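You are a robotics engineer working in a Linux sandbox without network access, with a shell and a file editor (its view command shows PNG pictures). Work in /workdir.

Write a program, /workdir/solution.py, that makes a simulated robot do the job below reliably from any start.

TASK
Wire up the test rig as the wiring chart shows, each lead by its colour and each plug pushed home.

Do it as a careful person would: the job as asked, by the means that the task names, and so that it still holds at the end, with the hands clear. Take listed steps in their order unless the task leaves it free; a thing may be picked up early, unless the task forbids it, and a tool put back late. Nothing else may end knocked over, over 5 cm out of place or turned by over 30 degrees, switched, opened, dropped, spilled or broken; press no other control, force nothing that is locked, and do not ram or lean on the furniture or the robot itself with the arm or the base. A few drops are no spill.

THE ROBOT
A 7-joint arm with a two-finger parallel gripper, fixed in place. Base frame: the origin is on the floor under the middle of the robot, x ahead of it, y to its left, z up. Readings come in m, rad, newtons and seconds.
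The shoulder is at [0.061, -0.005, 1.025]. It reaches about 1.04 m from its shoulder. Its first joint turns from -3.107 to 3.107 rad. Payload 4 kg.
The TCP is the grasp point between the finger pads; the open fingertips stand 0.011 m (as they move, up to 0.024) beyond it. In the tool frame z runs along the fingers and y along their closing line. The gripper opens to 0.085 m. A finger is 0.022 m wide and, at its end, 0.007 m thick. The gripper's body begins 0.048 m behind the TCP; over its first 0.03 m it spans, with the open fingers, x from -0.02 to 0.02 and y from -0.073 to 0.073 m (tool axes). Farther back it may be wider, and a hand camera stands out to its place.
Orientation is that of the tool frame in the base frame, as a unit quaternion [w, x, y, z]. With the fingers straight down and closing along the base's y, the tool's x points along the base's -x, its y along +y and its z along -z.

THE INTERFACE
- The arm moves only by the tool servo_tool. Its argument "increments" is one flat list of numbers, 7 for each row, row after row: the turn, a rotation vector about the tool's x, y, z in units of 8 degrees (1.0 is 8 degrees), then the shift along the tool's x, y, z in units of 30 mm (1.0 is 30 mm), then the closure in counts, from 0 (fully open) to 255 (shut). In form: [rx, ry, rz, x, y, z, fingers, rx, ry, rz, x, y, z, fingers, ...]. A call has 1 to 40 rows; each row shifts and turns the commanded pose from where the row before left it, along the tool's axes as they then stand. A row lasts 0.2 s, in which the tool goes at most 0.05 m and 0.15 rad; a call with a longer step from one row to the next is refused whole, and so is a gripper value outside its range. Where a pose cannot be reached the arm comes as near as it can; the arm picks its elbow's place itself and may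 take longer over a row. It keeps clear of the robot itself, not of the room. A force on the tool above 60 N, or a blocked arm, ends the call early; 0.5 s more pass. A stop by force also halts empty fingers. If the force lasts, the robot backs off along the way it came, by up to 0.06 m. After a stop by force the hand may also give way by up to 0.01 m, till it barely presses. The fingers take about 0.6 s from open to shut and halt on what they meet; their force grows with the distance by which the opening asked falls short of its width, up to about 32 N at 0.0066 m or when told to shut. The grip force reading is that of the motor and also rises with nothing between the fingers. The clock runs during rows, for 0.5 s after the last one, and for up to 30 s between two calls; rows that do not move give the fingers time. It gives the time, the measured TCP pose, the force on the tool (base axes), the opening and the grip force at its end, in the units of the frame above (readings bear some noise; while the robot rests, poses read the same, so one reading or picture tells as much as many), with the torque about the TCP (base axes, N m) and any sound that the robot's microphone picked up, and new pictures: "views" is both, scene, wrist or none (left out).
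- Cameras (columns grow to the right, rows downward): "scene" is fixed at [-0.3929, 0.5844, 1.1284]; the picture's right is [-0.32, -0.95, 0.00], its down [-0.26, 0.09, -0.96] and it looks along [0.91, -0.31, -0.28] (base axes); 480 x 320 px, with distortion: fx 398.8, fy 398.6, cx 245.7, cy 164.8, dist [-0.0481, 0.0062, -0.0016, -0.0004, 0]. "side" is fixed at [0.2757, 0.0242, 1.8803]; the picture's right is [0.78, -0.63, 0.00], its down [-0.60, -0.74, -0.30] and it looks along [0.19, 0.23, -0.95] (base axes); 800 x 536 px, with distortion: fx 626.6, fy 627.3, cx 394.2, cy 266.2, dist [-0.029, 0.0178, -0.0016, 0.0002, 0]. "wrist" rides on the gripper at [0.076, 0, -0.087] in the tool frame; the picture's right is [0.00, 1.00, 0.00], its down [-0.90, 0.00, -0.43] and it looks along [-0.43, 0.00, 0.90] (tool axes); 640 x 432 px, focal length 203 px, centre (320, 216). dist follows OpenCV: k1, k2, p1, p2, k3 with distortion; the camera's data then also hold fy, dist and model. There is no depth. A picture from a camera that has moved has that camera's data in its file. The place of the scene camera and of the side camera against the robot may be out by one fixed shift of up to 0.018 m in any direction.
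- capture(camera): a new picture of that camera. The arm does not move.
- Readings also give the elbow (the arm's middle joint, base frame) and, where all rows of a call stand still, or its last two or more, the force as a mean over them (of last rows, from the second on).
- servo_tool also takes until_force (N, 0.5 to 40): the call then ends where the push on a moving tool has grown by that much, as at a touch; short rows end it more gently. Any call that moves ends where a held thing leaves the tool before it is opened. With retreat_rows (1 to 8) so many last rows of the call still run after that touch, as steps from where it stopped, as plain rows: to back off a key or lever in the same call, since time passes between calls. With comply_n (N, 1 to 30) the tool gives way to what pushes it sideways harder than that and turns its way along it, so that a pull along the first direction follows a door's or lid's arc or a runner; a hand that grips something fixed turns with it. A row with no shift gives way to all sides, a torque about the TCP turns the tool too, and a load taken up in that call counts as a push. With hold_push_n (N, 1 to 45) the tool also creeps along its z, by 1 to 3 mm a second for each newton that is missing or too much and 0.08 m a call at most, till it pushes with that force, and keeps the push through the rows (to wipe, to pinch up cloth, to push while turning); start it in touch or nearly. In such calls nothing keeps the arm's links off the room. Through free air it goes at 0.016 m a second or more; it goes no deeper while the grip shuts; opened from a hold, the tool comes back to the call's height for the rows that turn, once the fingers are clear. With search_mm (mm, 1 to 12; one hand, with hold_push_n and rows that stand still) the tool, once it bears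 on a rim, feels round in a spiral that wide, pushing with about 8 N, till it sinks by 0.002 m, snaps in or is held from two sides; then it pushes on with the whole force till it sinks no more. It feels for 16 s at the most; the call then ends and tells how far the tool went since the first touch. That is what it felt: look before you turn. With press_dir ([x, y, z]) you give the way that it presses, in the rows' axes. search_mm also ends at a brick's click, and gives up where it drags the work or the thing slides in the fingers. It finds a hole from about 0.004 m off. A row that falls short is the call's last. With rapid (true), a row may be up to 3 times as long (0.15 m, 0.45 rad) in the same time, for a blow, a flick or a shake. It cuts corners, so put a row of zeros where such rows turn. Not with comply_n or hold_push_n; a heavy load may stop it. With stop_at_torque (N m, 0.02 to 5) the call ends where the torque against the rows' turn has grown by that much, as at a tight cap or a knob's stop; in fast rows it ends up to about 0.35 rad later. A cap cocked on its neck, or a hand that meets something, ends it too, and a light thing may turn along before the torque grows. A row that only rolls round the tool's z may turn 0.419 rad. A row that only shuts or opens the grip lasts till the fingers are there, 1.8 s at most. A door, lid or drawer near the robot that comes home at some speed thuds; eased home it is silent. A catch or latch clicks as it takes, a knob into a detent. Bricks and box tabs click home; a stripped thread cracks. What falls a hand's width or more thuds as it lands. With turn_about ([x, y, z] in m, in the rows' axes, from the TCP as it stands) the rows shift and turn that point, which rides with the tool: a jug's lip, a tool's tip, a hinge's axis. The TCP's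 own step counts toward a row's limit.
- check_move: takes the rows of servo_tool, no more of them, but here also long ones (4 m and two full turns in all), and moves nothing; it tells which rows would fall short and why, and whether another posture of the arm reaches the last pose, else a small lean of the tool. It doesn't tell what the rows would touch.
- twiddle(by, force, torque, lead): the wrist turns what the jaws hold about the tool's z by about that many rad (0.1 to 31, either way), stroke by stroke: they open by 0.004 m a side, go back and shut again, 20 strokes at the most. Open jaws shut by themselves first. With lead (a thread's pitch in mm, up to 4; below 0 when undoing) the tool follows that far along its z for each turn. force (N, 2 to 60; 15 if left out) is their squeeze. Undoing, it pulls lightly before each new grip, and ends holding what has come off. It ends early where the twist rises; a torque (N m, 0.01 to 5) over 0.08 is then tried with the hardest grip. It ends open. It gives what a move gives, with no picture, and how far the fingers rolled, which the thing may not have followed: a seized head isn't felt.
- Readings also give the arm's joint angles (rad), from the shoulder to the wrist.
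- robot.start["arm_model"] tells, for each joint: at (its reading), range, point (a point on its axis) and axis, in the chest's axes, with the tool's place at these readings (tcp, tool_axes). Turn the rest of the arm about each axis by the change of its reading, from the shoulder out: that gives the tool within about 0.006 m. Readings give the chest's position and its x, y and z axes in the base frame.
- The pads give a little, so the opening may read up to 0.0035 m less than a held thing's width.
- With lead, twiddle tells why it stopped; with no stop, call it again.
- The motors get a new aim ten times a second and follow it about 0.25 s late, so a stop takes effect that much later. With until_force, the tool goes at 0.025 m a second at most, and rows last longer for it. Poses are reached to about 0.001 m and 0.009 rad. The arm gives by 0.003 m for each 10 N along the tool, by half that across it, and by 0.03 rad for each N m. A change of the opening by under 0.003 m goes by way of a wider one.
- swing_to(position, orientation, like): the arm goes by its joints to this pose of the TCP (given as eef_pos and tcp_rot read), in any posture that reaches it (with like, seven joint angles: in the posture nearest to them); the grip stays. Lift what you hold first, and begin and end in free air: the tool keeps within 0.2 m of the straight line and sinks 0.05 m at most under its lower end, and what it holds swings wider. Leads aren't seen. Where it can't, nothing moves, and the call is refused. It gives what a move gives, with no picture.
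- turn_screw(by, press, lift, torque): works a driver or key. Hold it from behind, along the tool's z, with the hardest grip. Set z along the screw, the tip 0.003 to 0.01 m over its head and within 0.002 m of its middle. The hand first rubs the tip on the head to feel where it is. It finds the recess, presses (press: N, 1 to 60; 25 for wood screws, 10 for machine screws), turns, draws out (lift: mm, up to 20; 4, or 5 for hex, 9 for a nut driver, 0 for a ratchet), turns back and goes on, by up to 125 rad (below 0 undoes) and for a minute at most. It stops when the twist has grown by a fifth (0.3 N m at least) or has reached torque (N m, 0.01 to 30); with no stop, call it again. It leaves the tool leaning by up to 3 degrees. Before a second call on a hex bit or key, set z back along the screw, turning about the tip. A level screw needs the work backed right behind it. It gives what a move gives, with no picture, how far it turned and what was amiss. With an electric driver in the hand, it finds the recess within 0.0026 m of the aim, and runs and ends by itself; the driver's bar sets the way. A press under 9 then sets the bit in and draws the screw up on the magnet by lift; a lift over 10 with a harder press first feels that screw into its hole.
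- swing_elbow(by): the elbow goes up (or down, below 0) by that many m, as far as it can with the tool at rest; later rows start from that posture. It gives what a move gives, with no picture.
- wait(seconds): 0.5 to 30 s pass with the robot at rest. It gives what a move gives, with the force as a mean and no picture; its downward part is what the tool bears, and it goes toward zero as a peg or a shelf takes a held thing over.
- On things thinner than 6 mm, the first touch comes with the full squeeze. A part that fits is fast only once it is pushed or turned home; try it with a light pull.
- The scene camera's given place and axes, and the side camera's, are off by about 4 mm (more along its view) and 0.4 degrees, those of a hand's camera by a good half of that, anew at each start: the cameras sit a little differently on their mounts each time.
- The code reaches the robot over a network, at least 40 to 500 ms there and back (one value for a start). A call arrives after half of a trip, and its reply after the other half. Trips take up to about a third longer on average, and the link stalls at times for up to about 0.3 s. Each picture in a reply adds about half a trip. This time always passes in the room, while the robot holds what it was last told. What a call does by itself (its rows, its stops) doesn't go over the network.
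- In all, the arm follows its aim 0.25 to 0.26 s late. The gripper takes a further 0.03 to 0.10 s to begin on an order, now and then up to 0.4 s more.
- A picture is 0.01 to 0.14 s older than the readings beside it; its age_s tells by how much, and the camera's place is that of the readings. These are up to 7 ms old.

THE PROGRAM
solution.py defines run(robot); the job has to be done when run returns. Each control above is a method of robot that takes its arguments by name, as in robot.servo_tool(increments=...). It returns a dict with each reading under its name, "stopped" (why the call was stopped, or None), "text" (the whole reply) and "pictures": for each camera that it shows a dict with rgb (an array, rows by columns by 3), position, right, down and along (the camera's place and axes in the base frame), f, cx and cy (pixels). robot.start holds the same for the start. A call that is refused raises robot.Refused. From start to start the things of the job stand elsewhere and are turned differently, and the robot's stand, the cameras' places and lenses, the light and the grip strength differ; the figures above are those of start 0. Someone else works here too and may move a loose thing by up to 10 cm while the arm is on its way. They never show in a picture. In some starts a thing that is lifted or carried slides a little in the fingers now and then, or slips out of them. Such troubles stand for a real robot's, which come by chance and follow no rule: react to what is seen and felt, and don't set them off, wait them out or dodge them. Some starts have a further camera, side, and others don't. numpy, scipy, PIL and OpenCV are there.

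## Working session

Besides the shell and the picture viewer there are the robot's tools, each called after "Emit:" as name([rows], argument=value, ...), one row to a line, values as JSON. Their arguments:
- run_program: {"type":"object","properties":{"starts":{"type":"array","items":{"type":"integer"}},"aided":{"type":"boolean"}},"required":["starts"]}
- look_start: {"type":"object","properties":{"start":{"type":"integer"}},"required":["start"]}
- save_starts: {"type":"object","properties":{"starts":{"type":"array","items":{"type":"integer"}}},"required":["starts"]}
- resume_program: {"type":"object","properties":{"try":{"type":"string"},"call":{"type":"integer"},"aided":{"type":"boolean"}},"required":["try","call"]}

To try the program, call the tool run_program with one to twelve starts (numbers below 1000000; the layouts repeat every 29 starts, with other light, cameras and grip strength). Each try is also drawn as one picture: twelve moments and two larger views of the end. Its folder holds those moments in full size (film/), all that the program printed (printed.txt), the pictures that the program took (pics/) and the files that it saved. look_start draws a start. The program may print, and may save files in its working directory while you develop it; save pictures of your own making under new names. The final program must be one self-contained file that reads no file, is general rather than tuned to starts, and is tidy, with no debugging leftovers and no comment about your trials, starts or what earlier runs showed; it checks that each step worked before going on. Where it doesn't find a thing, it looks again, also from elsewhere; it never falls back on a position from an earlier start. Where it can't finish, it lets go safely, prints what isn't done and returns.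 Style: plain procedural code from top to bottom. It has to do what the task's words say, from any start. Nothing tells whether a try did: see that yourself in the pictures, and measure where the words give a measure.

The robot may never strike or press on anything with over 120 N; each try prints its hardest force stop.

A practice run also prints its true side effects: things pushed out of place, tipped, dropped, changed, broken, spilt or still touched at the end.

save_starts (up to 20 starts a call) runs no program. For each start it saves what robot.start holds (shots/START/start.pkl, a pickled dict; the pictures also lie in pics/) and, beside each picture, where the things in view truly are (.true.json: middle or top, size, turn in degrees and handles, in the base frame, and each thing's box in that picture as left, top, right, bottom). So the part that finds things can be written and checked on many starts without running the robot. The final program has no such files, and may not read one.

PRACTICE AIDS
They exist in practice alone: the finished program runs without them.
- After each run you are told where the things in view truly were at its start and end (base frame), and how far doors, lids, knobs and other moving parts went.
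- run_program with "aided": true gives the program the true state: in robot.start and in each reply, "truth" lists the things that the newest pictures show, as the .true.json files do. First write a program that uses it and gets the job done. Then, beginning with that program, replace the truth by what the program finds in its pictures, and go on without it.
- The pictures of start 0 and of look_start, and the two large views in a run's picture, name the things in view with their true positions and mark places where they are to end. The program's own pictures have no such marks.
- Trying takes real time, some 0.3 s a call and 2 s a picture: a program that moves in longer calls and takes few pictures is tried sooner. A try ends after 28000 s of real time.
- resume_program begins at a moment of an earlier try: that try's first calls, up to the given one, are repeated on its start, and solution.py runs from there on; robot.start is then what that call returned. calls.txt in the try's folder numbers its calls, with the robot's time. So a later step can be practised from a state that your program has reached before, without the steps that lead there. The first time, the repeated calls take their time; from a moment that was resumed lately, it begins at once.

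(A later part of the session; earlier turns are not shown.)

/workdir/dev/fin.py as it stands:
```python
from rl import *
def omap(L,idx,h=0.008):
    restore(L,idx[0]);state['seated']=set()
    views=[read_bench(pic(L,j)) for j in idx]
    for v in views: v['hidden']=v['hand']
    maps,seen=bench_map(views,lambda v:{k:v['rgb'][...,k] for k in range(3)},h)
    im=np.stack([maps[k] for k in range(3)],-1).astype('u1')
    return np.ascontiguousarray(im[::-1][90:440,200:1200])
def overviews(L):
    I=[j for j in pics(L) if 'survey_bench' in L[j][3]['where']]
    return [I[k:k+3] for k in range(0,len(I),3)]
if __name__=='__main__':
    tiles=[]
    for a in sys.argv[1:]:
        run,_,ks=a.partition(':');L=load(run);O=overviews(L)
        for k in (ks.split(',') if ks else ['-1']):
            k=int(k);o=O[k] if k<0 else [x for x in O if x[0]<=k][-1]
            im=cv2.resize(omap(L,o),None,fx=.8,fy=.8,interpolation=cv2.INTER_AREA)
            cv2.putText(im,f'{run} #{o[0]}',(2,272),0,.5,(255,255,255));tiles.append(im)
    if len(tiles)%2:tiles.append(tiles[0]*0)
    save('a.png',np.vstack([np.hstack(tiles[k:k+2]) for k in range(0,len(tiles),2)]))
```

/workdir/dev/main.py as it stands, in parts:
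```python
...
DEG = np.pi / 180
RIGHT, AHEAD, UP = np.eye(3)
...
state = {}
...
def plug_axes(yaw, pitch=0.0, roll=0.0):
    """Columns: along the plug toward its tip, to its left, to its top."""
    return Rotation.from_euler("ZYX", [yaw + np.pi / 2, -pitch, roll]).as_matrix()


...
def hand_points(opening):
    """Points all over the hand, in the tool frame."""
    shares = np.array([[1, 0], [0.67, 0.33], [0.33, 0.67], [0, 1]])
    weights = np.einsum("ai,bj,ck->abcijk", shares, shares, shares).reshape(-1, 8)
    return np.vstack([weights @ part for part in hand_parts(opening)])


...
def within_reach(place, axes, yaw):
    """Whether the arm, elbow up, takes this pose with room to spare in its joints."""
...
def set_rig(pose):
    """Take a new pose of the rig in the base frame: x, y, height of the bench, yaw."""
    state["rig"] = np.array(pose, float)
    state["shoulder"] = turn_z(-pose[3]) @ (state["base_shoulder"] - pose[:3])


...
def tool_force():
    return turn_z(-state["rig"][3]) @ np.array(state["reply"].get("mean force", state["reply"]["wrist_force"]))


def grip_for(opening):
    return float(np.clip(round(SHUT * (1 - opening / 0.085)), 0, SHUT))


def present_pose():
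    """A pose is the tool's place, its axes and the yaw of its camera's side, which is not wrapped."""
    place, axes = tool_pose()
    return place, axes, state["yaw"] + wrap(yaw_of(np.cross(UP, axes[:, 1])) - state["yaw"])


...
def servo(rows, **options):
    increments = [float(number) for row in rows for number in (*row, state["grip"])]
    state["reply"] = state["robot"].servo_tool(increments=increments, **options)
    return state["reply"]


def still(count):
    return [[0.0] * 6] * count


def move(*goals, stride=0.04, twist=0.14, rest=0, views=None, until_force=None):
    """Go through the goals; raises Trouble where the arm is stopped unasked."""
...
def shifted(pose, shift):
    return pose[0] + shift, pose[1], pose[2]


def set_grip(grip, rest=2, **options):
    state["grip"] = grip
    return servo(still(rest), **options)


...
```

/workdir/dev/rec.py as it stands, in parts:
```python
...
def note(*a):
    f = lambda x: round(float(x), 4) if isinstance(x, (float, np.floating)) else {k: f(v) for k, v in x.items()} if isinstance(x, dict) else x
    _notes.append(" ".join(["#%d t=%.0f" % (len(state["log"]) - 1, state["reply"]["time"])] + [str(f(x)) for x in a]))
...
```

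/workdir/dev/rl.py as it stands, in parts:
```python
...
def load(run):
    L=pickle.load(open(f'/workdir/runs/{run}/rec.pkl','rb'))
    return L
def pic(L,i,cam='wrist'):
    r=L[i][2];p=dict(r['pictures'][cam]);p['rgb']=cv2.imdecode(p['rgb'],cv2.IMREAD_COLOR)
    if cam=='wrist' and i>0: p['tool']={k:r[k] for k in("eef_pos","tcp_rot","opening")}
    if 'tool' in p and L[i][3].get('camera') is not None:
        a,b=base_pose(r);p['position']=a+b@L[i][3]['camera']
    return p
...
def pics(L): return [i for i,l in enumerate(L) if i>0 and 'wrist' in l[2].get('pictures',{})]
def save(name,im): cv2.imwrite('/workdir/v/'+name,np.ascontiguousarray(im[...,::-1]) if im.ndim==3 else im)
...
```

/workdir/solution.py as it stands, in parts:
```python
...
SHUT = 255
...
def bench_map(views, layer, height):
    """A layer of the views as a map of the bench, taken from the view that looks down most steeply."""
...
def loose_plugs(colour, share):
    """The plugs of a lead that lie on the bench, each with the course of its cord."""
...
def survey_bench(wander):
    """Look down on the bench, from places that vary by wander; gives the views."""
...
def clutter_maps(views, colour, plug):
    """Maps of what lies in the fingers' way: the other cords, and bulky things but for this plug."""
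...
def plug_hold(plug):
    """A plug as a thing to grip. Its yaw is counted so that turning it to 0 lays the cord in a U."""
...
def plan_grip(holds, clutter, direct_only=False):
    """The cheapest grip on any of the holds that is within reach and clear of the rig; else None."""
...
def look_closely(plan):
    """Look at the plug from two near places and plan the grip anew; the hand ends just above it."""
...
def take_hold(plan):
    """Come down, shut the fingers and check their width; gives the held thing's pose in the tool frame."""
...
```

```bash
cd /workdir && sed -n 985,1030p dev/main.py; ls runs; nproc; cat runs/009_start23/notes.txt | cut -c1-200 | head -150
```

```text
    carry(shifted(present_pose(), UP * 0.012 - AHEAD * 0.003 * (y > -0.06)),
          shifted(raised, AHEAD * min(-0.075 - y, 0)))


def free_spots(hold, clutter):
    """Places and turns for the held part of a lead, the nearest and least crowded first."""
    crowd = cv2.GaussianBlur(np.maximum(clutter["cords"], clutter["bulky"]), (0, 0), 13)
    end = hold.get("end", hold["place"][:2])
    wanted = 0.0 if hold["tow"] else np.clip(hold["yaw"], -60 * DEG, 60 * DEG) - hold["yaw"]
    spots = []
    for x, y, turn in itertools.product(np.arange(-0.40, 0.41, 0.015), np.arange(-0.23, -0.09, 0.015),
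                                        {0.0, wanted / 2, wanted}):
        spot = np.array([x, y])
        way = np.linalg.norm(spot - end)
        if not hold["tow"] + (0.05 if hold["tow"] else 0.015) < way < hold["tow"] + 0.25:
            continue
        if hold["anchor"] is not None:
            boot = spot - plug_axes(hold["yaw"] + turn)[:2, 0] * 0.025 * (not hold["tow"])
            if np.linalg.norm(boot - socket_place(hold["anchor"])[:2] - (0, -0.04)) > 0.8 * CORD_LENGTH - hold["tow"]:
                continue
        landing = spot + (end - spot) * hold["tow"] / way
        toward = np.linalg.norm(spot - socket_place(hold["socket"])[:2] - (0, -0.12))
        cost = 8 * way + 4 * toward + 100 * max(landing[1] + 0.09, 0) + abs(wanted - turn)
        spots.append((cost + 25 * on_map(crowd, np.array([spot, landing])).sum(), x, y, turn))
    return [(np.array([x, y, hold["size"][1] / 2]), turn) for _, x, y, turn in sorted(spots)]


def free_pose(plan, held, clutter, roll):
    """The tool's pose to lay the held part of a lead where its plug will be easy to grip."""
    hold, (_, axes, yaw) = plan["hold"], plan["pose"]
    poses = []
    for (spot, turn), side in itertools.product(free_spots(hold, clutter), state["dice"].permutation([-1, 1])):
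        turned = turn_z(turn) @ axes
        laid = Rotation.from_rotvec(turned @ held["axes"][:, 0] * side * roll).as_matrix() @ turned
        place = spot + UP * (0.003 if roll else 0.001) - laid @ held["place"]
        points = place + hand_points(plan["opening"]) @ laid.T
        pose = (place + UP * max(0.0015 - points[:, 2].min(), 0), laid, yaw + turn)
        if not within_reach(*pose) or rig_clearance(points) < 0.01:
            continue
        then = {**hold, "place": spot, "axes": plug_axes(hold["yaw"] + turn), "yaw": hold["yaw"] + turn}
        regrip = None if hold["tow"] else plan_grip([then], clutter, direct_only=True)
        poses.append((regrip["cost"] if regrip else 99, len(poses), pose))
        if hold["tow"] or poses[-1][0] < 3 or len(poses) > 150:
            break
    if not poses:
        raise Trouble("there is no free place for the lead")
003_start3
004_start3
005_start3
006_start0
006_start1
006_start26
006_start9
007_start0
007_start1
007_start26
008_start1
008_start26
008_start3
009_start0
009_start1
009_start10
009_start12
009_start23
009_start26
2
#12 t=36 rig [ 0.57   0.285  0.74  -0.785] [-0.159 -0.562  0.285]
#18 t=54 measure red [-0.324 -0.058  0.007] 0.0 free [ 0.122 -0.043  0.511 -2.207  2.596  0.181] 0.0019 raised False
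#18 t=54 plan red 0 [-0.324 -0.058  0.007] yaw 89 tow 0.0 tilt 24 swivel -10 back 0.0 gap 7.0 lift 1.5 cost 1.0 DIRECT
#22 t=62 grip red opening 0.0138 off [ 0.523 -0.078 -0.451] force [ 0.127 -0.028  0.05 ]
#25 t=71 held red [-0.443 -0.255 -0.001] 0.0017
#30 t=79 push stopped in row 5: it sank and bears again, or is held from two sides; the commanded pose is now the measured one [0.005, 0.0053, 0.0008] heard snap out 0.1657 [ 0.564 -8.302  2.25 ]
#31 t=82 firm 0.1971 None [-0.    -1.414  0.2  ]
#33 t=84 pulled 0.2071 [ 0.212 -0.212  0.2  ]
#34 t=85 home 0.1657 [ 0.283 -0.424 -0.8  ]
#36 t=89 PRINT the red plug is in BATTERY OUT
#42 t=104 measure red [-0.097 -0.104  0.007] 0.0 free [-0.218 -0.22  -1.743 -3.598  2.099 -0.088] 0.0 raised False
#42 t=104 plan red 1 [-0.097 -0.104  0.007] yaw -74 tow 0.0 tilt 24 back 0.0 gap 7.0 lift 1.5 cost 0.0 DIRECT
#46 t=111 grip red opening 0.0139 off [-0.319 -0.316  0.05 ] force [-0.042 -0.028  0.04 ]
#49 t=123 held red [-0.23  -0.263 -0.001] 0.006
#52 t=131 push stopped in row 5: it sank and bears again, or is held from two sides; the commanded pose is now the measured one [0.0048, 0.005, 0.0012] heard snap out 0.4712 [ 0.614 -7.672  2.15 ]
#53 t=133 firm 0.5023 None [-0.071 -1.909  0.1  ]
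#55 t=136 pulled 0.4797 [ 0.849  0.707 -0.3  ]
#56 t=137 home 0.4797 [-0.141  0.707  0.   ]
#58 t=140 PRINT the red plug is in STOP IN
#64 t=157 measure orange [-0.408 -0.097  0.007] 0.0008 free [-0.182 -0.159 -1.619 -4.119  1.001  0.072] 0.0017 raised False
#64 t=157 plan orange 2 [-0.408 -0.097  0.007] yaw 97 tow 0.0 tilt 24 back 0.0 gap 7.0 lift 1.5 cost 1.1167 DIRECT
#68 t=164 grip orange opening 0.0137 off [ 0.527  0.071 -0.25 ] force [-0.007 -0.035  0.32 ]
#71 t=178 held orange [ 0.157 -0.215 -0.002] 0.009
#75 t=189 push stopped in row 5: it sank and bears again, or is held from two sides; the commanded pose is now the measured one [0.0047, 0.0039, 0.0007] heard snap out -0.0708 [-0.327 -7.623  1.82 ]
#76 t=191 firm -0.035 None [-0.424 -1.131  0.2  ]
#78 t=194 pulled -0.0186 [ 0.424 -0.424 -0.3  ]
#79 t=195 home -0.0186 [-0.495 -0.071  0.8  ]
#81 t=198 PRINT the orange plug is in STOP OUT
#87 t=214 measure orange [-0.071 -0.034  0.007] 0.0009 free [ 0.338 -0.084  1.951 -3.256  4.323  0.147] 0.0 raised True
#87 t=214 plan orange 4 [-0.07  -0.034  0.009] yaw -10 tow 0.0 tilt 24 back 0.0 gap 7.0 lift 1.5 cost 0.0 DIRECT
#91 t=222 grip orange opening 0.0139 off [ 0.13  -0.462 -0.318] force [ 0.042  0.099 -0.03 ]
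#94 t=229 held orange [-0.461 -0.205 -0.002] 0.0103
#99 t=238 push stopped in row 5: it sank and bears again, or is held from two sides; the commanded pose is now the measured one [0.0055, 0.0053, 0.0025] heard snap out -0.5568 [ 0.416 -8.28   2.4  ]
#100 t=241 firm -0.6069 None [ 0.707 -1.556 -0.2  ]
#102 t=243 pulled -0.4769 [-0.636  1.768  0.5  ]
#103 t=245 home -0.5449 [0.495 0.071 0.3  ]
#105 t=248 PRINT the orange plug is in CONTROLLER POWER
#110 t=263 measure purple [ 0.422 -0.097  0.007] 0.0009 free [-0.331 -0.141 -1.386 -1.186  2.338 -0.262] 0.0009 raised False
#110 t=263 plan purple 11 [ 0.422 -0.097  0.007] yaw -83 tow 0.0 tilt 24 back 0.0 gap 7.0 lift 1.5 cost 0.0 DIRECT
#114 t=270 grip purple opening 0.016 off [-0.163 -0.469 -0.418] force [ 0.134  0.078 -0.19 ]
#117 t=279 held purple [-0.618 -0.301 -0.002] 0.0079
#122 t=288 push stopped in row 5: it sank and bears again, or is held from two sides; the commanded pose is now the measured one [0.0052, 0.0048, 0.0013] heard snap out 0.422 [-1.585 -7.269  1.98 ]
#123 t=291 firm 0.4068 None [-1.556 -0.99  -0.7  ]
#125 t=294 pulled 0.4844 [-0.495  0.778  0.8  ]
#126 t=295 home 0.4663 [0.071 0.212 0.1  ]
#128 t=298 PRINT the purple plug is in ELBOW IN
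#133 t=313 measure purple [ 0.108 -0.134  0.007] 0.0 free [-0.08  -0.126 -0.251 -1.644  0.863 -0.002] 0.0 raised False
#133 t=313 plan purple 10 [ 0.108 -0.134  0.007] yaw 83 tow 0.0 tilt 24 back 0.0 gap 7.0 lift 1.5 cost 0.0 DIRECT
#137 t=320 grip purple opening 0.0163 off [ 0.109  0.297 -0.019] force [-0.113  0.184  0.01 ]
#140 t=333 held purple [-0.026 -0.233 -0.002] 0.0096
#145 t=342 push stopped in row 5: it sank and bears again, or is held from two sides; the commanded pose is now the measured one [0.0053, 0.0046, 0.0012] heard snap out 0.3179 [-0.892 -7.721  1.7  ]
#146 t=344 firm 0.434 None [-0.142 -0.424 -1.   ]
#148 t=347 pulled 0.3886 [-0.141  0.    -0.5  ]
#149 t=348 home 0.4594 [-0.071 -1.343 -0.5  ]
#151 t=352 PRINT the purple plug is in SHOULDER OUT
#157 t=368 measure blue [ 0.235 -0.216  0.007] 0.0 free [-0.174 -0.139 -0.99  -1.434  0.904 -0.151] 0.0 raised False
#157 t=368 plan blue 9 [ 0.235 -0.216  0.007] yaw -94 tow 0.0 tilt 24 back 0.0 gap 7.0 lift 1.5 cost 0.2086 DIRECT
#161 t=376 grip blue opening 0.0159 off [-0.237  1.304  0.682] force [ 0.071 -0.     0.15 ]
#164 t=388 held blue [-0.136 -0.424 -0.001] 0.0167
#167 t=395 push stopped in row 5: it sank and bears again, or is held from two sides; the commanded pose is now the measured one [0.0052, 0.0046, 0.0014] heard snap out 0.036 [-0.624 -7.608  1.   ]
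#168 t=398 firm -0.0288 None [-0.    -1.556  0.   ]
#170 t=400 pulled 0.067 [-1.131  0.707  1.2  ]
#171 t=401 home 0.067 [-0.566 -0.424 -0.4  ]
#173 t=405 PRINT the blue plug is in SHOULDER IN
#179 t=423 measure blue [-0.018 -0.163  0.007] 0.0 free [-0.072 -0.022 -0.281  2.881  4.141 -0.353] 0.0 raised False
#179 t=423 plan blue 7 [-0.018 -0.163  0.007] yaw 96 tow 0.0 tilt 24 swivel 10 back 4.0 gap 7.0 lift 5.5 cost 10.6576 DIRECT
#183 t=431 grip blue opening 0.016 off [0.172 0.287 0.182] force [ 0.064 -0.233  0.4  ]
#186 t=442 held blue [ 0.099 -0.121 -0.001] 0.0149
#189 t=449 push stopped in row 5: it sank and bears again, or is held from two sides; the commanded pose is now the measured one [0.0053, 0.0049, 0.0017] heard snap out 0.2584 [-0.107 -7.389  0.01 ]
#190 t=452 firm 0.4065 None [-0.92  -1.909 -0.3  ]
#192 t=454 pulled 0.3317 [-0.141  0.424  0.1  ]
#193 t=456 home 0.4065 [ 0.212 -0.354 -0.8  ]
#195 t=459 PRINT the blue plug is in CONTROLLER BUS
#200 t=475 measure yellow [-0.012 -0.187  0.007] 0.0182 free [-0.278 -0.239 -1.428 -2.471  2.22   0.066] 0.0137 raised False
#200 t=475 plan yellow 6 [-0.012 -0.187  0.007] yaw 112 tow 0.0 tilt 24 back 0.0 gap 7.0 lift 5.5 cost 3.1915 DIRECT
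#204 t=482 grip yellow opening 0.014 off [0.544 0.011 0.982] force [-0.156 -0.085 -0.09 ]
#204 t=482 lay down on edge
#215 t=520 measure yellow [-0.002 -0.212  0.007] 0.0136 free [-0.317 -0.186 -0.872 -2.161  3.969 -0.081] 0.0118 raised False
#215 t=520 plan yellow 6 [-0.002 -0.212  0.007] yaw 119 tow 0.0 tilt 24 back 0.0 gap 7.0 lift 5.5 cost 3.3435 DIRECT
#219 t=527 grip yellow opening 0.0137 off [ 0.084  0.399 -0.218] force [ 0.021  0.035 -0.11 ]
#219 t=527 lay down on edge
#231 t=568 measure yellow [ 0.013 -0.234  0.007] 0.0157 free [0.085 0.075 1.979 2.087 3.517 0.228] 0.0121 raised False
#231 t=568 plan yellow 6 [ 0.013 -0.234  0.007] yaw 121 tow 0.0 tilt 24 back 0.0 gap 7.0 lift 5.5 cost 3.312 DIRECT
#236 t=576 grip yellow opening 0.0138 off [1.098 0.366 0.255] force [ 0.028 -0.141  0.31 ]
#236 t=576 lay down on edge
#247 t=615 measure yellow [ 0.012 -0.233  0.007] 0.0203 free [ 0.578 -0.014  3.762  1.184 -0.311 -0.024] 0.0149 raised True
#247 t=615 plan yellow 6 [ 0.011 -0.234  0.011] yaw 122 tow 0.0 tilt 18 back 0.0 gap 7.0 lift 1.5 cost 2.3671 DIRECT
#251 t=623 grip yellow opening 0.0138 off [0.401 0.014 0.352] force [0.05  0.148 0.19 ]
#251 t=623 lay down on edge
#262 t=660 measure yellow [ 0.01  -0.224  0.007] 0.0175 free [-0.347 -0.236 -1.248 -2.49   2.856 -0.117] 0.0157 raised False
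#262 t=660 plan yellow 6 [ 0.01  -0.224  0.007] yaw 108 tow 0.0 tilt 24 back 0.0 gap 7.0 lift 5.5 cost 3.5193 DIRECT
#266 t=668 grip yellow opening 0.0139 off [-0.364 -0.247  0.282] force [-0.17   0.057  0.28 ]
#266 t=668 lay down on edge
#278 t=708 measure yellow [-0.006 -0.217  0.007] 0.0224 free [-0.166 -0.221 -0.136 -2.788  2.441 -0.03 ] 0.0177 raised False
#278 t=708 plan yellow 6 [-0.006 -0.217  0.007] yaw 111 tow 0.0 tilt 24 back 0.0 gap 7.0 lift 5.5 cost 4.0543 DIRECT
#283 t=716 grip yellow opening 0.0142 off [-0.067  0.119  0.678] force [-0.05  -0.064 -0.01 ]
#283 t=716 lay down on edge
#294 t=754 measure yellow [-0.008 -0.214  0.007] 0.019 free [-0.078 -0.218  0.426 -3.026  3.246 -0.006] 0.0133 raised False
#294 t=754 plan yellow 6 [-0.008 -0.214  0.007] yaw 106 tow 0.0 tilt 24 back 0.0 gap 7.0 lift 5.5 cost 4.6071 DIRECT
#300 t=764 grip yellow opening 0.0138 off [-0.048  0.018  0.174] force [-0.127 -0.028  0.03 ]
#300 t=764 lay down on edge
#312 t=804 measure yellow [-0.011 -0.217  0.007] 0.0186 free [-0.38  -0.189 -1.648 -1.929  2.275 -0.144] 0.0168 raised False
#312 t=804 plan yellow 6 [-0.011 -0.217  0.007] yaw 110 tow 0.0 tilt 24 back 0.0 gap 7.0 lift 5.5 cost 5.2954 DIRECT
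#316 t=811 grip yellow opening 0.0139 off [0.233 0.82  0.982] force [-0.078  0.064  0.68 ]
#316 t=811 lay down on edge
#327 t=848 measure yellow [-0.008 -0.219  0.007] 0.0178 free [-0.313 -0.209 -1.087 -2.335  3.34  -0.045] 0.0169 raised False
#327 t=848 plan yellow 6 [-0.008 -0.219  0.007] yaw 108 tow 0.0 tilt 24 back 0.0 gap 7.0 lift 5.5 cost 4.9421 DIRECT
#331 t=856 grip yellow opening 0.0142 off [-0.08   0.077  0.382] force [0.05  0.049 0.07 ]
#331 t=856 lay down on edge
#343 t=895 measure yellow [-0.01  -0.218  0.007] 0.0214 free [-0.051 -0.204  0.137 -2.758  1.592  0.131] 0.0214 raised False
#343 t=895 plan yellow 6 [-0.01  -0.218  0.007] yaw 105 tow 0.0 tilt 24 back 0.0 gap 7.0 lift 5.5 cost 5.4588 DIRECT
#347 t=902 grip yellow opening 0.0138 off [-0.188  0.106 -0.323] force [ 0.212 -0.198  0.07 ]
#347 t=902 lay down on edge
#358 t=940 measure yellow [-0.011 -0.22   0.007] 0.0175 free [-0.363 -0.304 -1.244 -3.161  3.019 -0.169] 0.0139 raised False
#358 t=940 plan yellow 6 [-0.011 -0.22   0.007] yaw 106 tow 0.0 tilt 24 back 0.0 gap 7.0 lift 5.5 cost 5.6591 DIRECT
#362 t=947 grip yellow opening 0.0139 off [0.016 0.117 0.582] force [0.106 0.035 0.11 ]
#362 t=947 lay down on edge
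#374 t=987 measure yellow [-0.013 -0.216  0.007] 0.0186 free [-0.325 -0.211 -1.174 -2.515  4.302 -0.091] 0.0169 raised False
#374 t=987 plan yellow 6 [-0.013 -0.216  0.007] yaw 99 tow 0.0 tilt 24 swivel 10 back 4.0 gap 7.0 lift 5.5 cost 8.9021 DIRECT
#378 t=995 grip yellow opening 0.0144 off [-0.027  0.661  0.482] force [ 0.127 -0.212  0.32 ]
#378 t=995 lay down on edge
#389 t=1034 measure yellow [ 0.005 -0.183  0.007] 0.0008 free [-0.369 -0.157 -2.058 -5.704  2.879  0.216] 0.0017 raised False
#389 t=1034 plan yellow 6 [ 0.005 -0.183  0.007] yaw 93 tow 0.0 tilt 24 back 0.0 gap 7.0 lift 5.5 cost 2.484 DIRECT
#394 t=1043 grip yellow opening 0.0162 off [ 0.464 -0.191  0.382] force [-0.057  0.226  0.16 ]
#397 t=1053 held yellow [ 0.044 -0.22  -0.001] 0.0089
#402 t=1062 push stopped in row 5: it sank and bears again, or is held from two sides; the commanded pose is now the measured one [0.0051, 0.0052, 0.001] heard snap out 0.0381 [-0.32  -6.908  2.56 ]
#403 t=1065 firm 0.0185 None [ 0.212 -1.061 -0.4  ]
#405 t=1068 pulled 0.0127 [-0.778 -0.212 -0.7  ]
#406 t=1069 home -0.0083 [-0.778 -0.778 -0.2  ]
#408 t=1073 PRINT the yellow plug is in CONTROLLER NET
#413 t=1090 PRINT yellow lead: the cord is no longer there
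#422 t=1106 seat 0 -0.2917 0.0
#422 t=1106 seat 1 -0.2146 0.0017
#422 t=1106 seat 2 -0.7563 0.0017
#422 t=1106 seat 4 -0.5632 0.0118
#422 t=1106 seat 6 -0.3522 0.0092
#422 t=1106 seat 7 -0.5762 0.0141
#422 t=1106 seat 9 -0.3629 0.0
#422 t=1106 seat 10 -0.3615 0.0081
#422 t=1106 seat 11 -0.5902 0.0
#426 t=1118 PRINT seated [0, 1, 2, 4, 6, 7, 9, 10, 11]
```

```bash
cd /workdir/dev && python3 fin.py 009_start0 009_start26 009_start10 009_start12 009_start1 009_start23
```

```text
(no output)
```

View /workdir/v/a.png

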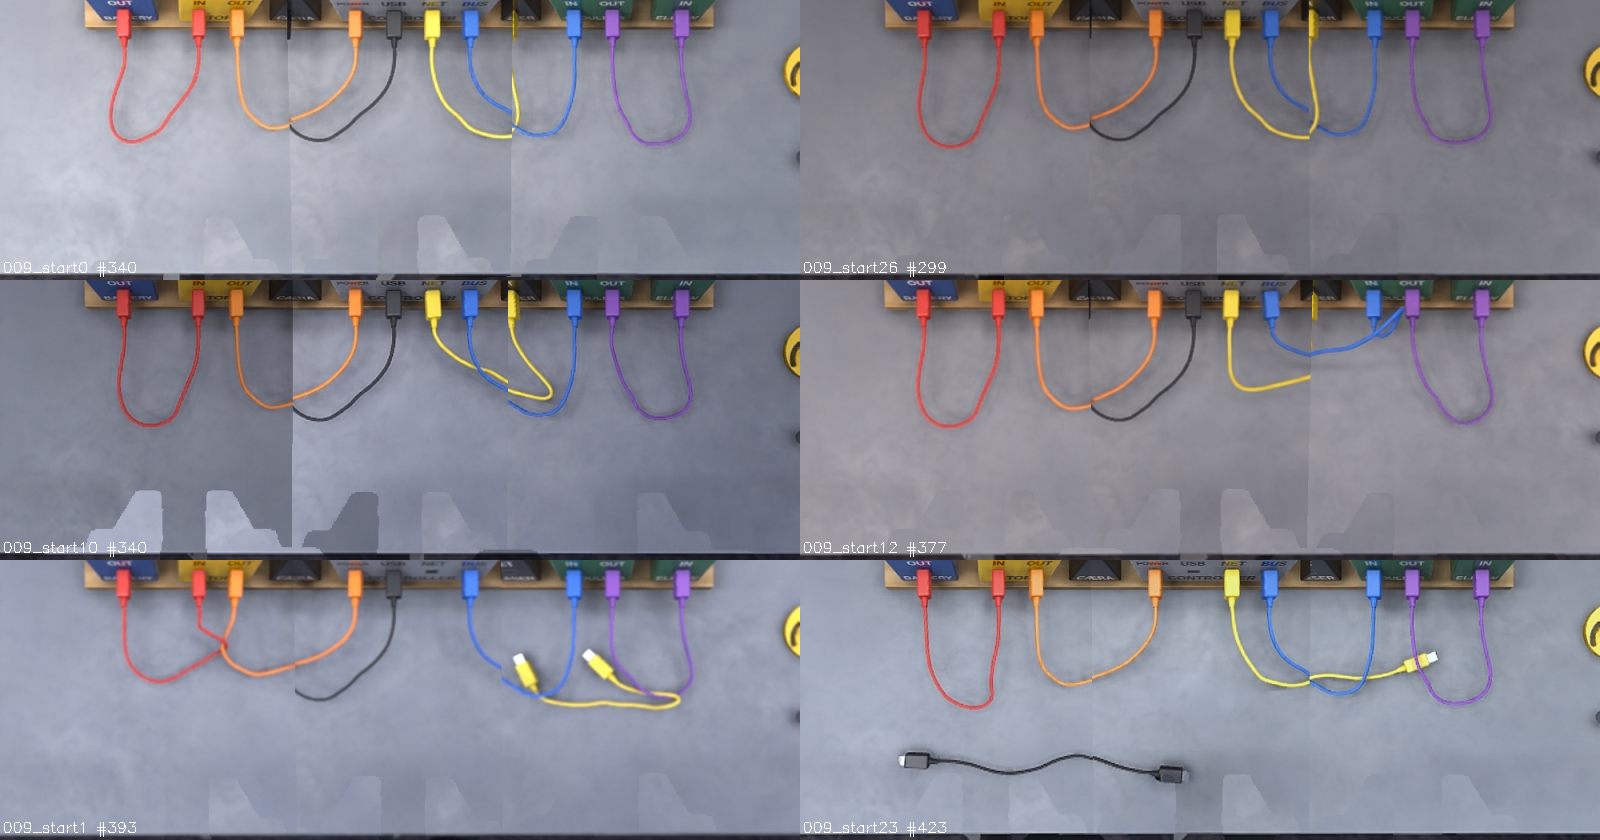

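```bash
cd /workdir/dev && cat lay2.py; python3 fin.py 009_start0:16 009_start26:16 009_start10:16 009_start12:16 009_start1:16 009_start23:16
```

```text
import numpy as np,pickle,cv2
from main import *
out=pickle.load(open('lay.pkl','rb'))
col={'red':(255,0,0),'orange':(255,140,0),'black':(0,0,0),'yellow':(200,200,0),'blue':(0,0,255),'purple':(160,0,200)}
S=330
tiles=[]
for i,(rig,sh,P) in out.items():
    im=np.full((150,400,3),255,np.uint8)
    f=lambda p:(int(200+p[0]*S),int(35-p[1]*S))
    cv2.rectangle(im,f((-.395,-.012)),f((.395,.095)),(150,150,150),1)
    cv2.line(im,f((-.6,-.31)),f((.6,-.31)),(200,200,200),1)
    cv2.circle(im,f((sh[0],-.33)),3,(0,0,0),-1)
    for n,p,t in P:
        c=n.split()[0]
        if 'lead' in n:
            a,b=[turn_z(-rig[3])@(np.array(q)-rig[:3]) for q in t['corners'][:2]]
            cv2.line(im,f(a),f(b),col[c],1,cv2.LINE_AA)
        elif 'plug' in n: cv2.circle(im,f(p),3,col[c],-1)
    cv2.putText(im,f"{i} sh {sh[0]:.2f} {sh[1]:.2f} {sh[2]:.2f}",(2,12),0,.4,(0,0,0))
    cv2.rectangle(im,(0,0),(399,149),(0,0,0),1)
    tiles.append(im)
tiles+= [tiles[0]*0+255]*3
im=np.vstack([np.hstack(tiles[k*4:k*4+4]) for k in range(8)])
cv2.imwrite('../v/a.png',im[...,::-1])
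```

View /workdir/v/a.png

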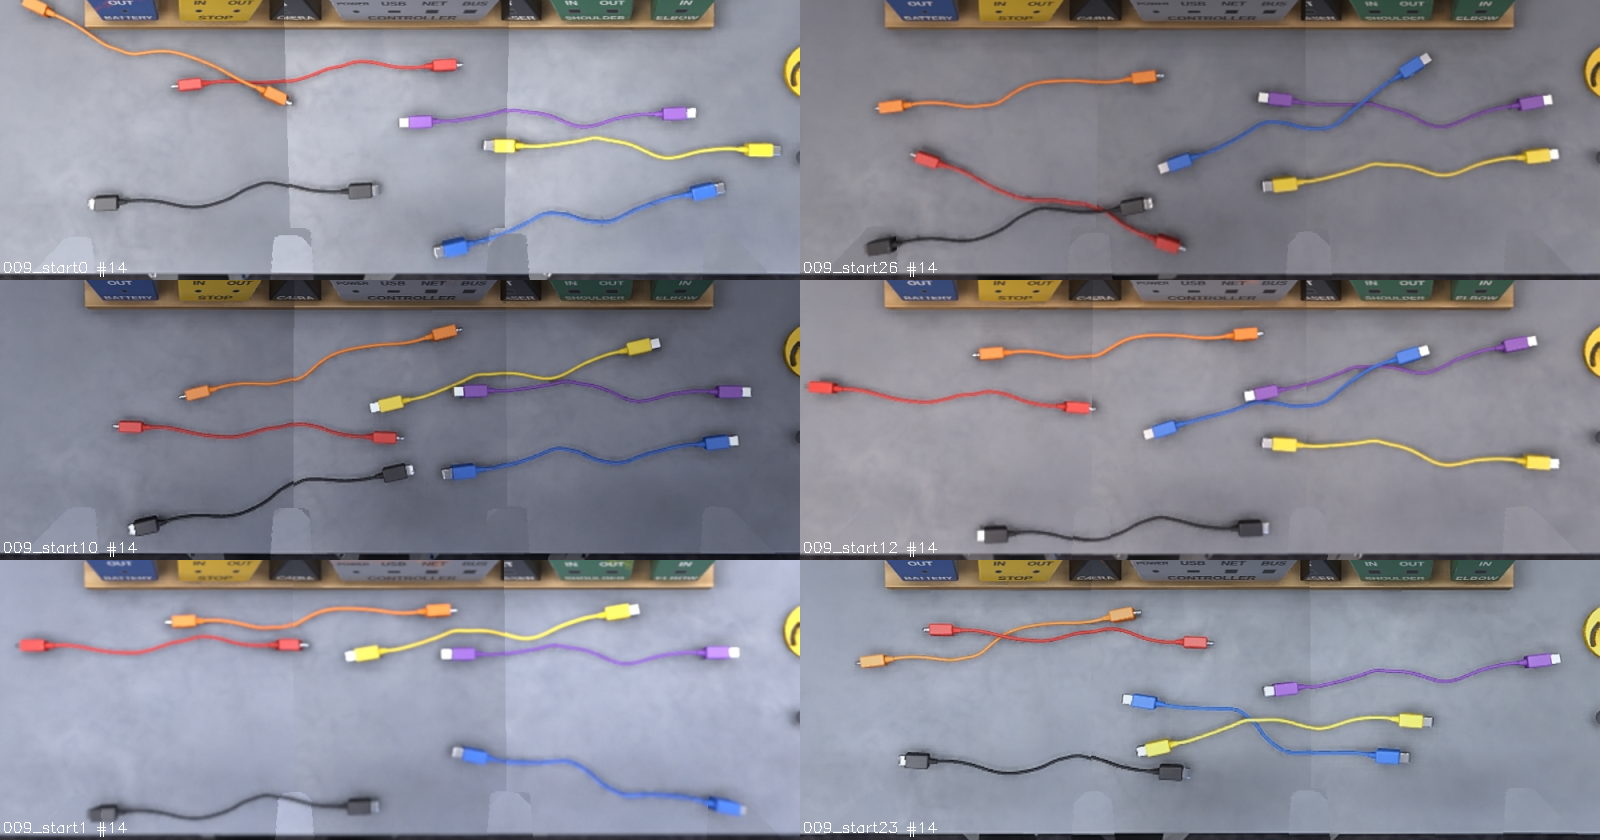

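```bash
cd /workdir && sed -n '202,212p' runs/009_start23/calls.txt | cut -c1-200; cat > dev/res.py <<'E'
"""usage: res.py run call [exp.py] -> solution.py that resumes with the recorded state"""
import sys,pickle,base64
from rl import *
run,call=sys.argv[1],int(sys.argv[2]);L=load(run)
off=L[0][3].get('offset',0)
snap={k:v for k,v in L[call-off+1][3].items() if k!='where' and v is not None}
snap['base_shoulder']=L[0][3]['base_shoulder'] if 'base_shoulder' in L[0][3] else np.array(L[0][2]["chest position"])+(L[0][2]['arm_model']["point"][0][0],0,0)
src=open('main.py').read()
src+='''

import pickle as _p, base64 as _b
def _resume(robot):
    state.update(fresh_state(robot, np.zeros(3), np.zeros(3)) if "fresh_state" in globals() else dict(robot=robot, reply=robot.start, dice=np.random.default_rng(1)))
    state.update(_p.loads(_b.b64decode(%r)))
    set_rig(state["rig"])
    state["log"][0][3].update(offset=%d, base_shoulder=state["base_shoulder"])
''' % (base64.b64encode(pickle.dumps(snap)),call)
src+=open(sys.argv[3]).read() if len(sys.argv)>3 else 'def experiment():\n    wire_up()\n'
src+='''
def run(robot):
    _resume(robot)
    experiment()
'''
open('../solution.py','w').write(src+open('rec.py').read())
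E
cat > dev/e1.py <<'E'
def snapshot(tag):
    servo(still(2), views="both"); note("pic", tag, state["reply"]["opening"], tool_force())
def experiment():
    place, axes, yaw = present_pose()
    plug = np.array([-0.012, -0.187, 0.008]); along = plug_axes(yaw)[:, 0]
    held = axes.T @ (plug - place)
    def rolled(angle, spot):
        laid = Rotation.from_rotvec(along * angle * DEG).as_matrix() @ axes
        p = spot - laid @ held
        low = (p + hand_points(0.03) @ laid.T)[:, 2].min()
        note("pose", angle, "raised", max(0.0015 - low, 0), within_reach(p, laid, yaw))
        return p + UP * max(0.0015 - low, 0), laid, yaw
    spot = plug + (-0.02, -0.02, 0)
    move(rolled(0, spot + UP * 0.06))
    move(rolled(55, spot + UP * 0.06), rolled(55, spot + UP * 0.01))
    move(rolled(55, spot + UP * 0.002), stride=0.002, until_force=3)
    snapshot("down")
    set_grip(grip_for(0.020), 3); snapshot("open20")
    set_grip(grip_for(0.030), 3); snapshot("open30")
    p, a, y = present_pose()
    move((p - a[:, 2] * 0.01, a, y), stride=0.004); snapshot("back10")
    move((p - a[:, 2] * 0.03, a, y), stride=0.008); snapshot("back30")
    move(shifted(present_pose(), UP * 0.1))
    move(shifted((place, axes, yaw), UP * 0.04 + spot - plug)); snapshot("after")
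E
cd dev && python3 res.py 009_start23 204 e1.py && python3 -m py_compile ../solution.py
```

```text
202 478.9 s servo_tool
203 480.2 s servo_tool
204 481.8 s servo_tool
205 488.7 s servo_tool
206 495.1 s servo_tool
207 496.7 s servo_tool
208 498.2 s servo_tool
209 499.6 s servo_tool
210 500.8 s servo_tool
211 506.2 s servo_tool
212 508.8 s servo_tool
```

Emit:
resume_program(try="009_start23", call=204, aided=true)

```text
start 23: the program ran to its end; ended at 501 s after 15 calls; force stops 0; side effects: none; picture: runs/010_start23/film.png
truly, at the start (base frame, m): red lead middle [0.408, 0.356, 0.744]; red plug middle [0.3, 0.473, 0.747], turned 44.0 degrees; red plug middle [0.513, 0.237, 0.747], turned -137.0 degrees; orange lead middle [0.341, 0.414, 0.743]; orange plug middle [0.213, 0.505, 0.747], turned 52.0 degrees; orange plug middle [0.473, 0.326, 0.747], turned -125.0 degrees; black lead middle [0.269, 0.261, 0.743]; black plug middle [0.163, 0.378, 0.746], turned 42.0 degrees; black plug middle [0.376, 0.143, 0.746], turned -138.0 degrees; yellow lead middle [0.518, 0.085, 0.744]; yellow plug middle [0.387, 0.178, 0.747], turned 57.0 degrees; yellow plug middle [0.636, -0.023, 0.747], turned -139.0 degrees; blue lead middle [0.496, 0.096, 0.743]; blue plug middle [0.415, 0.231, 0.747], turned 36.0 degrees; blue plug middle [0.584, -0.035, 0.747], turned -139.0 degrees; purple lead middle [0.676, 0.017, 0.743]
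truly, at the end (base frame, m): red lead middle [0.29, 0.42, 0.773]; red plug middle [0.322, 0.512, 0.783], turned -44.0 degrees; red plug middle [0.379, 0.454, 0.783], turned -45.0 degrees; orange lead middle [0.408, 0.318, 0.768]; orange plug middle [0.409, 0.425, 0.783], turned -45.0 degrees; orange plug middle [0.524, 0.31, 0.782], turned -46.0 degrees; black lead middle [0.269, 0.261, 0.743]; black plug middle [0.163, 0.378, 0.746], turned 42.0 degrees; black plug middle [0.376, 0.143, 0.746], turned -137.0 degrees; yellow lead middle [0.549, 0.105, 0.745]; yellow plug middle [0.402, 0.159, 0.747], turned 79.0 degrees; yellow plug middle [0.66, -0.005, 0.747], turned -153.0 degrees; blue lead middle [0.614, 0.109, 0.763]; blue plug middle [0.615, 0.222, 0.782], turned -45.0 degrees; blue plug middle [0.719, 0.118, 0.782], turned -45.0 degrees; purple lead middle [0.719, -0.008, 0.771]
real 31 s, cpu 0 s
```

```bash
cd /workdir && cat runs/010_start23/notes.txt && cd dev && cat > t1.py <<'E'
from rl import *
L=load(sys.argv[1]);T=[]
for i in pics(L):
    im=pic(L,i)['rgb'][150:350,220:420];im=cv2.resize(im,None,fx=2,fy=2,interpolation=cv2.INTER_CUBIC);cv2.putText(im,str(i),(2,20),0,.7,(255,255,255));T.append(im)
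while len(T)%3:T.append(T[0]*0)
save('a.png',np.vstack([np.hstack(T[k:k+3]) for k in range(0,len(T),3)]))
E
python3 t1.py 010_start23
```

```text
#0 t=482 pose 0 raised 0 True
#1 t=483 pose 55 raised 0 False
#1 t=483 pose 55 raised 0.0022 False
#2 t=485 pose 55 raised 0.0102 False
#4 t=487 pic down 0.014 [-0.021  0.177 -0.38 ]
#6 t=490 pic open20 0.0198 [ 0.099 -0.085 -0.29 ]
#8 t=492 pic open30 0.0301 [-0.042 -0.071  0.06 ]
#10 t=494 pic back10 0.0301 [ 0.113 -0.     0.17 ]
#12 t=497 pic back30 0.0301 [ 0.014 -0.113  0.11 ]
#15 t=501 pic after 0.0301 [-0.057 -0.113  0.09 ]
```

View /workdir/v/a.png

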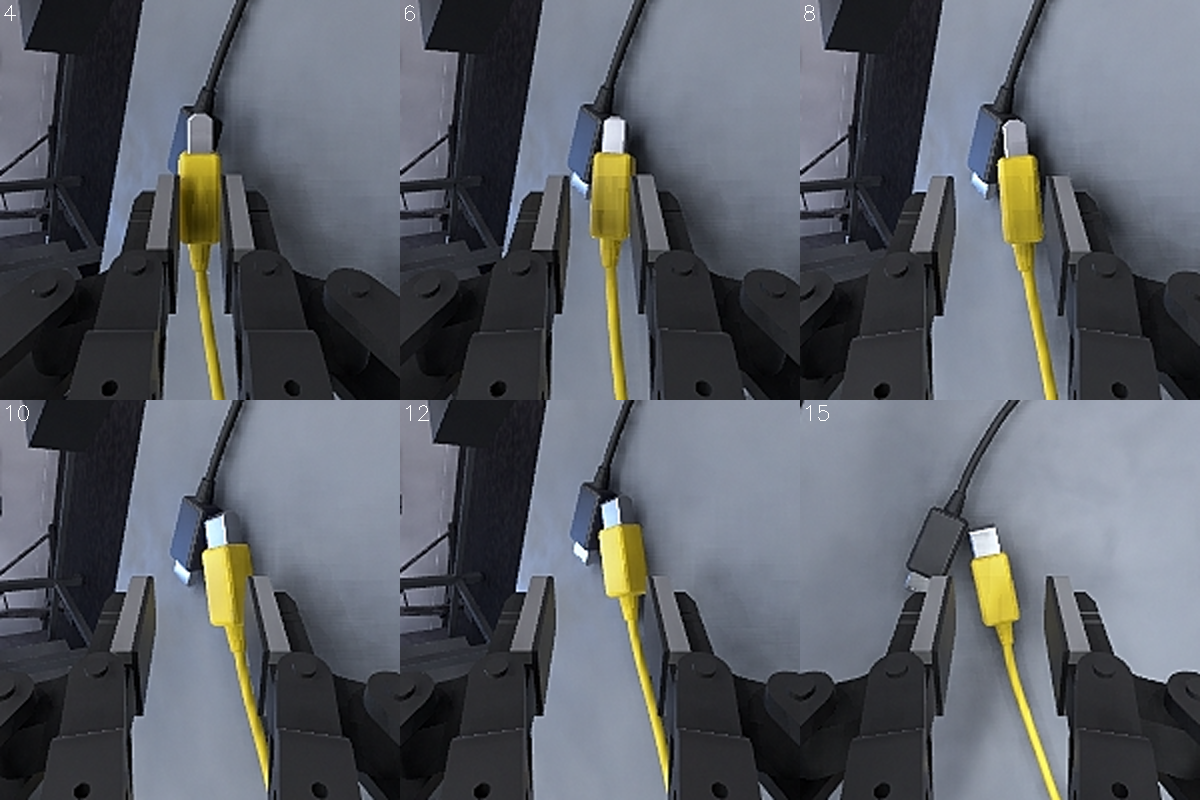

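```bash
cd /workdir/dev && cat > e2.py <<'E'
def flip(plan, side, over, spot):
    hold = plan["hold"]
    width = state["reply"]["opening"]
    set_grip(grip_for(width + 0.008), 2)
    move(shifted(present_pose(), UP * (0.009 - plan["lift"])), stride=0.004, rest=1)
    set_grip(SHUT, 3)
    place, axes, yaw = present_pose()
    centre = np.r_[hold["place"][:2], 0.0075]
    held = axes.T @ (centre - place); along = plug_axes(yaw)[:, 0]
    def rolled(angle, spot):
        laid = Rotation.from_rotvec(along * angle * DEG * side).as_matrix() @ axes
        p = spot - laid @ held
        low = (p + hand_points(0.019) @ laid.T)[:, 2].min()
        note("pose", angle, "raised", max(0.0005 - low, 0), within_reach(p, laid, yaw))
        return p + UP * max(0.0005 - low, 0), laid, yaw
    move(rolled(0, centre + UP * 0.06))
    if over:
        move(rolled(55, spot + UP * 0.08), rolled(over, spot + UP * 0.10), rest=2)
    move(rolled(55, spot + UP * 0.06), rolled(55, spot + UP * 0.012))
    r = move(rolled(55, spot + UP * 0.002), stride=0.0015, until_force=2)
    note("down", r["stopped"], tool_force())
    set_grip(grip_for(width + 0.005), 3, views="wrist")
    p, a, y = present_pose()
    back = -a[:, 2] * (1, 1, 0); back -= along * (back @ along); back /= np.linalg.norm(back)
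    move((p + back * 0.014, a, y), stride=0.003, rest=1, views="wrist")
    move((p + back * 0.014 - a[:, 2] * 0.03, a, y), stride=0.008, views="wrist", rest=1)
    move(shifted(present_pose(), UP * 0.1))
def experiment():
    plan = {"lift": 0.0055, "hold": {"place": np.array([-0.012, -0.187, 0.007])}}
    for side, over in ((-1, 0), (1, 0), (-1, 0), (1, 0), (-1, 0)):
        note("FLIP", side, over, "opening", state["reply"]["opening"])
        flip(plan, side, over, np.r_[0.02, -0.21, 0.0075])
        views = survey_bench(0)
        shares, _ = bench_map(views, lambda view: view["share"], 0.008)
        plugs = loose_plugs("yellow", shares["yellow"])
        plug = min(plugs, key=lambda plug: plug["place"][0])
        plan = {**plan_grip([plug_hold(plug)], clutter_maps(views, "yellow", plug)), "plug": plug}
        plan = look_closely(plan)
        take_hold(plan)
E
python3 res.py 009_start23 204 e2.py && python3 -m py_compile ../solution.py
```

```text
(no output)
```

Emit:
resume_program(try="009_start23", call=204)

```text
start 23: the program ran to its end; ended at 705 s after 102 calls; force stops 0; side effects: rig yellow lead a is still touched; picture: runs/011_start23/film.png
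truly, at the start (base frame, m): red lead middle [0.408, 0.356, 0.744]; red plug middle [0.3, 0.473, 0.747], turned 44.0 degrees; red plug middle [0.513, 0.237, 0.747], turned -137.0 degrees; orange lead middle [0.341, 0.414, 0.743]; orange plug middle [0.213, 0.505, 0.747], turned 52.0 degrees; orange plug middle [0.473, 0.326, 0.747], turned -125.0 degrees; black lead middle [0.269, 0.261, 0.743]; black plug middle [0.163, 0.378, 0.746], turned 42.0 degrees; black plug middle [0.376, 0.143, 0.746], turned -138.0 degrees; yellow lead middle [0.518, 0.085, 0.744]; yellow plug middle [0.387, 0.178, 0.747], turned 57.0 degrees; yellow plug middle [0.636, -0.023, 0.747], turned -139.0 degrees; blue lead middle [0.496, 0.096, 0.743]; blue plug middle [0.415, 0.231, 0.747], turned 36.0 degrees; blue plug middle [0.584, -0.035, 0.747], turned -139.0 degrees; purple lead middle [0.676, 0.017, 0.743]
truly, at the end (base frame, m): red lead middle [0.29, 0.42, 0.773]; red plug middle [0.322, 0.512, 0.783], turned -44.0 degrees; red plug middle [0.379, 0.454, 0.783], turned -45.0 degrees; orange lead middle [0.408, 0.318, 0.768]; orange plug middle [0.409, 0.425, 0.783], turned -45.0 degrees; orange plug middle [0.524, 0.31, 0.782], turned -46.0 degrees; black lead middle [0.269, 0.261, 0.743]; black plug middle [0.163, 0.378, 0.746], turned 42.0 degrees; black plug middle [0.376, 0.143, 0.746], turned -138.0 degrees; yellow lead middle [0.578, 0.075, 0.747]; yellow plug middle [0.434, 0.128, 0.747], turned 82.0 degrees; yellow plug middle [0.685, -0.039, 0.747], turned -153.0 degrees; blue lead middle [0.614, 0.108, 0.764]; blue plug middle [0.615, 0.222, 0.782], turned -45.0 degrees; blue plug middle [0.719, 0.118, 0.782], turned -45.0 degrees; purple lead middle [0.719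, -0.007, 0.771]
real 269 s, cpu 14 s
```

```bash
cd /workdir && grep -v "pose 0\|measure" runs/011_start23/notes.txt | cut -c1-120 && cd dev && cat > t1.py <<'E'
from rl import *
L=load(sys.argv[1]);T=[]
for i in pics(L):
    if sys.argv[2] not in L[i][3]['where']: continue
    im=pic(L,i)['rgb'][170:330,240:400];im=cv2.resize(im,None,fx=1.5,fy=1.5,interpolation=cv2.INTER_CUBIC);cv2.putText(im,str(i),(2,20),0,.7,(255,255,255));T.append(im)
while len(T)%6:T.append(T[0]*0)
save('a.png',np.vstack([np.hstack(T[k:k+6]) for k in range(0,len(T),6)]))
E
python3 t1.py 011_start23 flip
```

```text
#0 t=482 FLIP -1 0 opening 0.014
#4 t=486 pose 55 raised 0 False
#4 t=486 pose 55 raised 0 False
#5 t=489 pose 55 raised 0.0037 False
#6 t=490 down None [-0.212 -0.636  0.4  ]
#20 t=525 grip yellow opening 0.0139 off [ 0.339  0.008 -0.15 ] force [-0.141 -0.113  0.05 ]
#20 t=525 FLIP 1 0 opening 0.0139
#24 t=530 pose 55 raised 0 False
#24 t=530 pose 55 raised 0 True
#25 t=532 pose 55 raised 0.0024 True
#26 t=533 down None [-0.212  0.354 -0.2  ]
#41 t=572 grip yellow opening 0.016 off [ 0.365  0.068 -0.661] force [-0.057  0.028 -0.06 ]
#41 t=572 FLIP -1 0 opening 0.016
#45 t=576 pose 55 raised 0 False
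#45 t=576 pose 55 raised 0 False
#46 t=578 pose 55 raised 0.0044 False
#47 t=580 down None [-0.212 -0.495  0.2  ]
#61 t=615 grip yellow opening 0.0161 off [ 0.3   -0.301  0.062] force [-0.092  0.078  0.39 ]
#61 t=615 FLIP 1 0 opening 0.0161
#65 t=620 pose 55 raised 0 False
#65 t=620 pose 55 raised 0 False
#66 t=622 pose 55 raised 0.0039 False
#67 t=624 down None [-0.141 -0.283  0.   ]
#81 t=660 grip yellow opening 0.016 off [ 0.296 -0.02   0.274] force [ 0.276 -0.149 -0.03 ]
#81 t=660 FLIP -1 0 opening 0.016
#85 t=664 pose 55 raised 0 False
#85 t=664 pose 55 raised 0 False
#86 t=666 pose 55 raised 0.0041 False
#87 t=668 down None [-0.566  0.424  0.2  ]
#102 t=705 grip yellow opening 0.0161 off [-0.233 -0.278  0.466] force [0.233 0.106 0.13 ]
```

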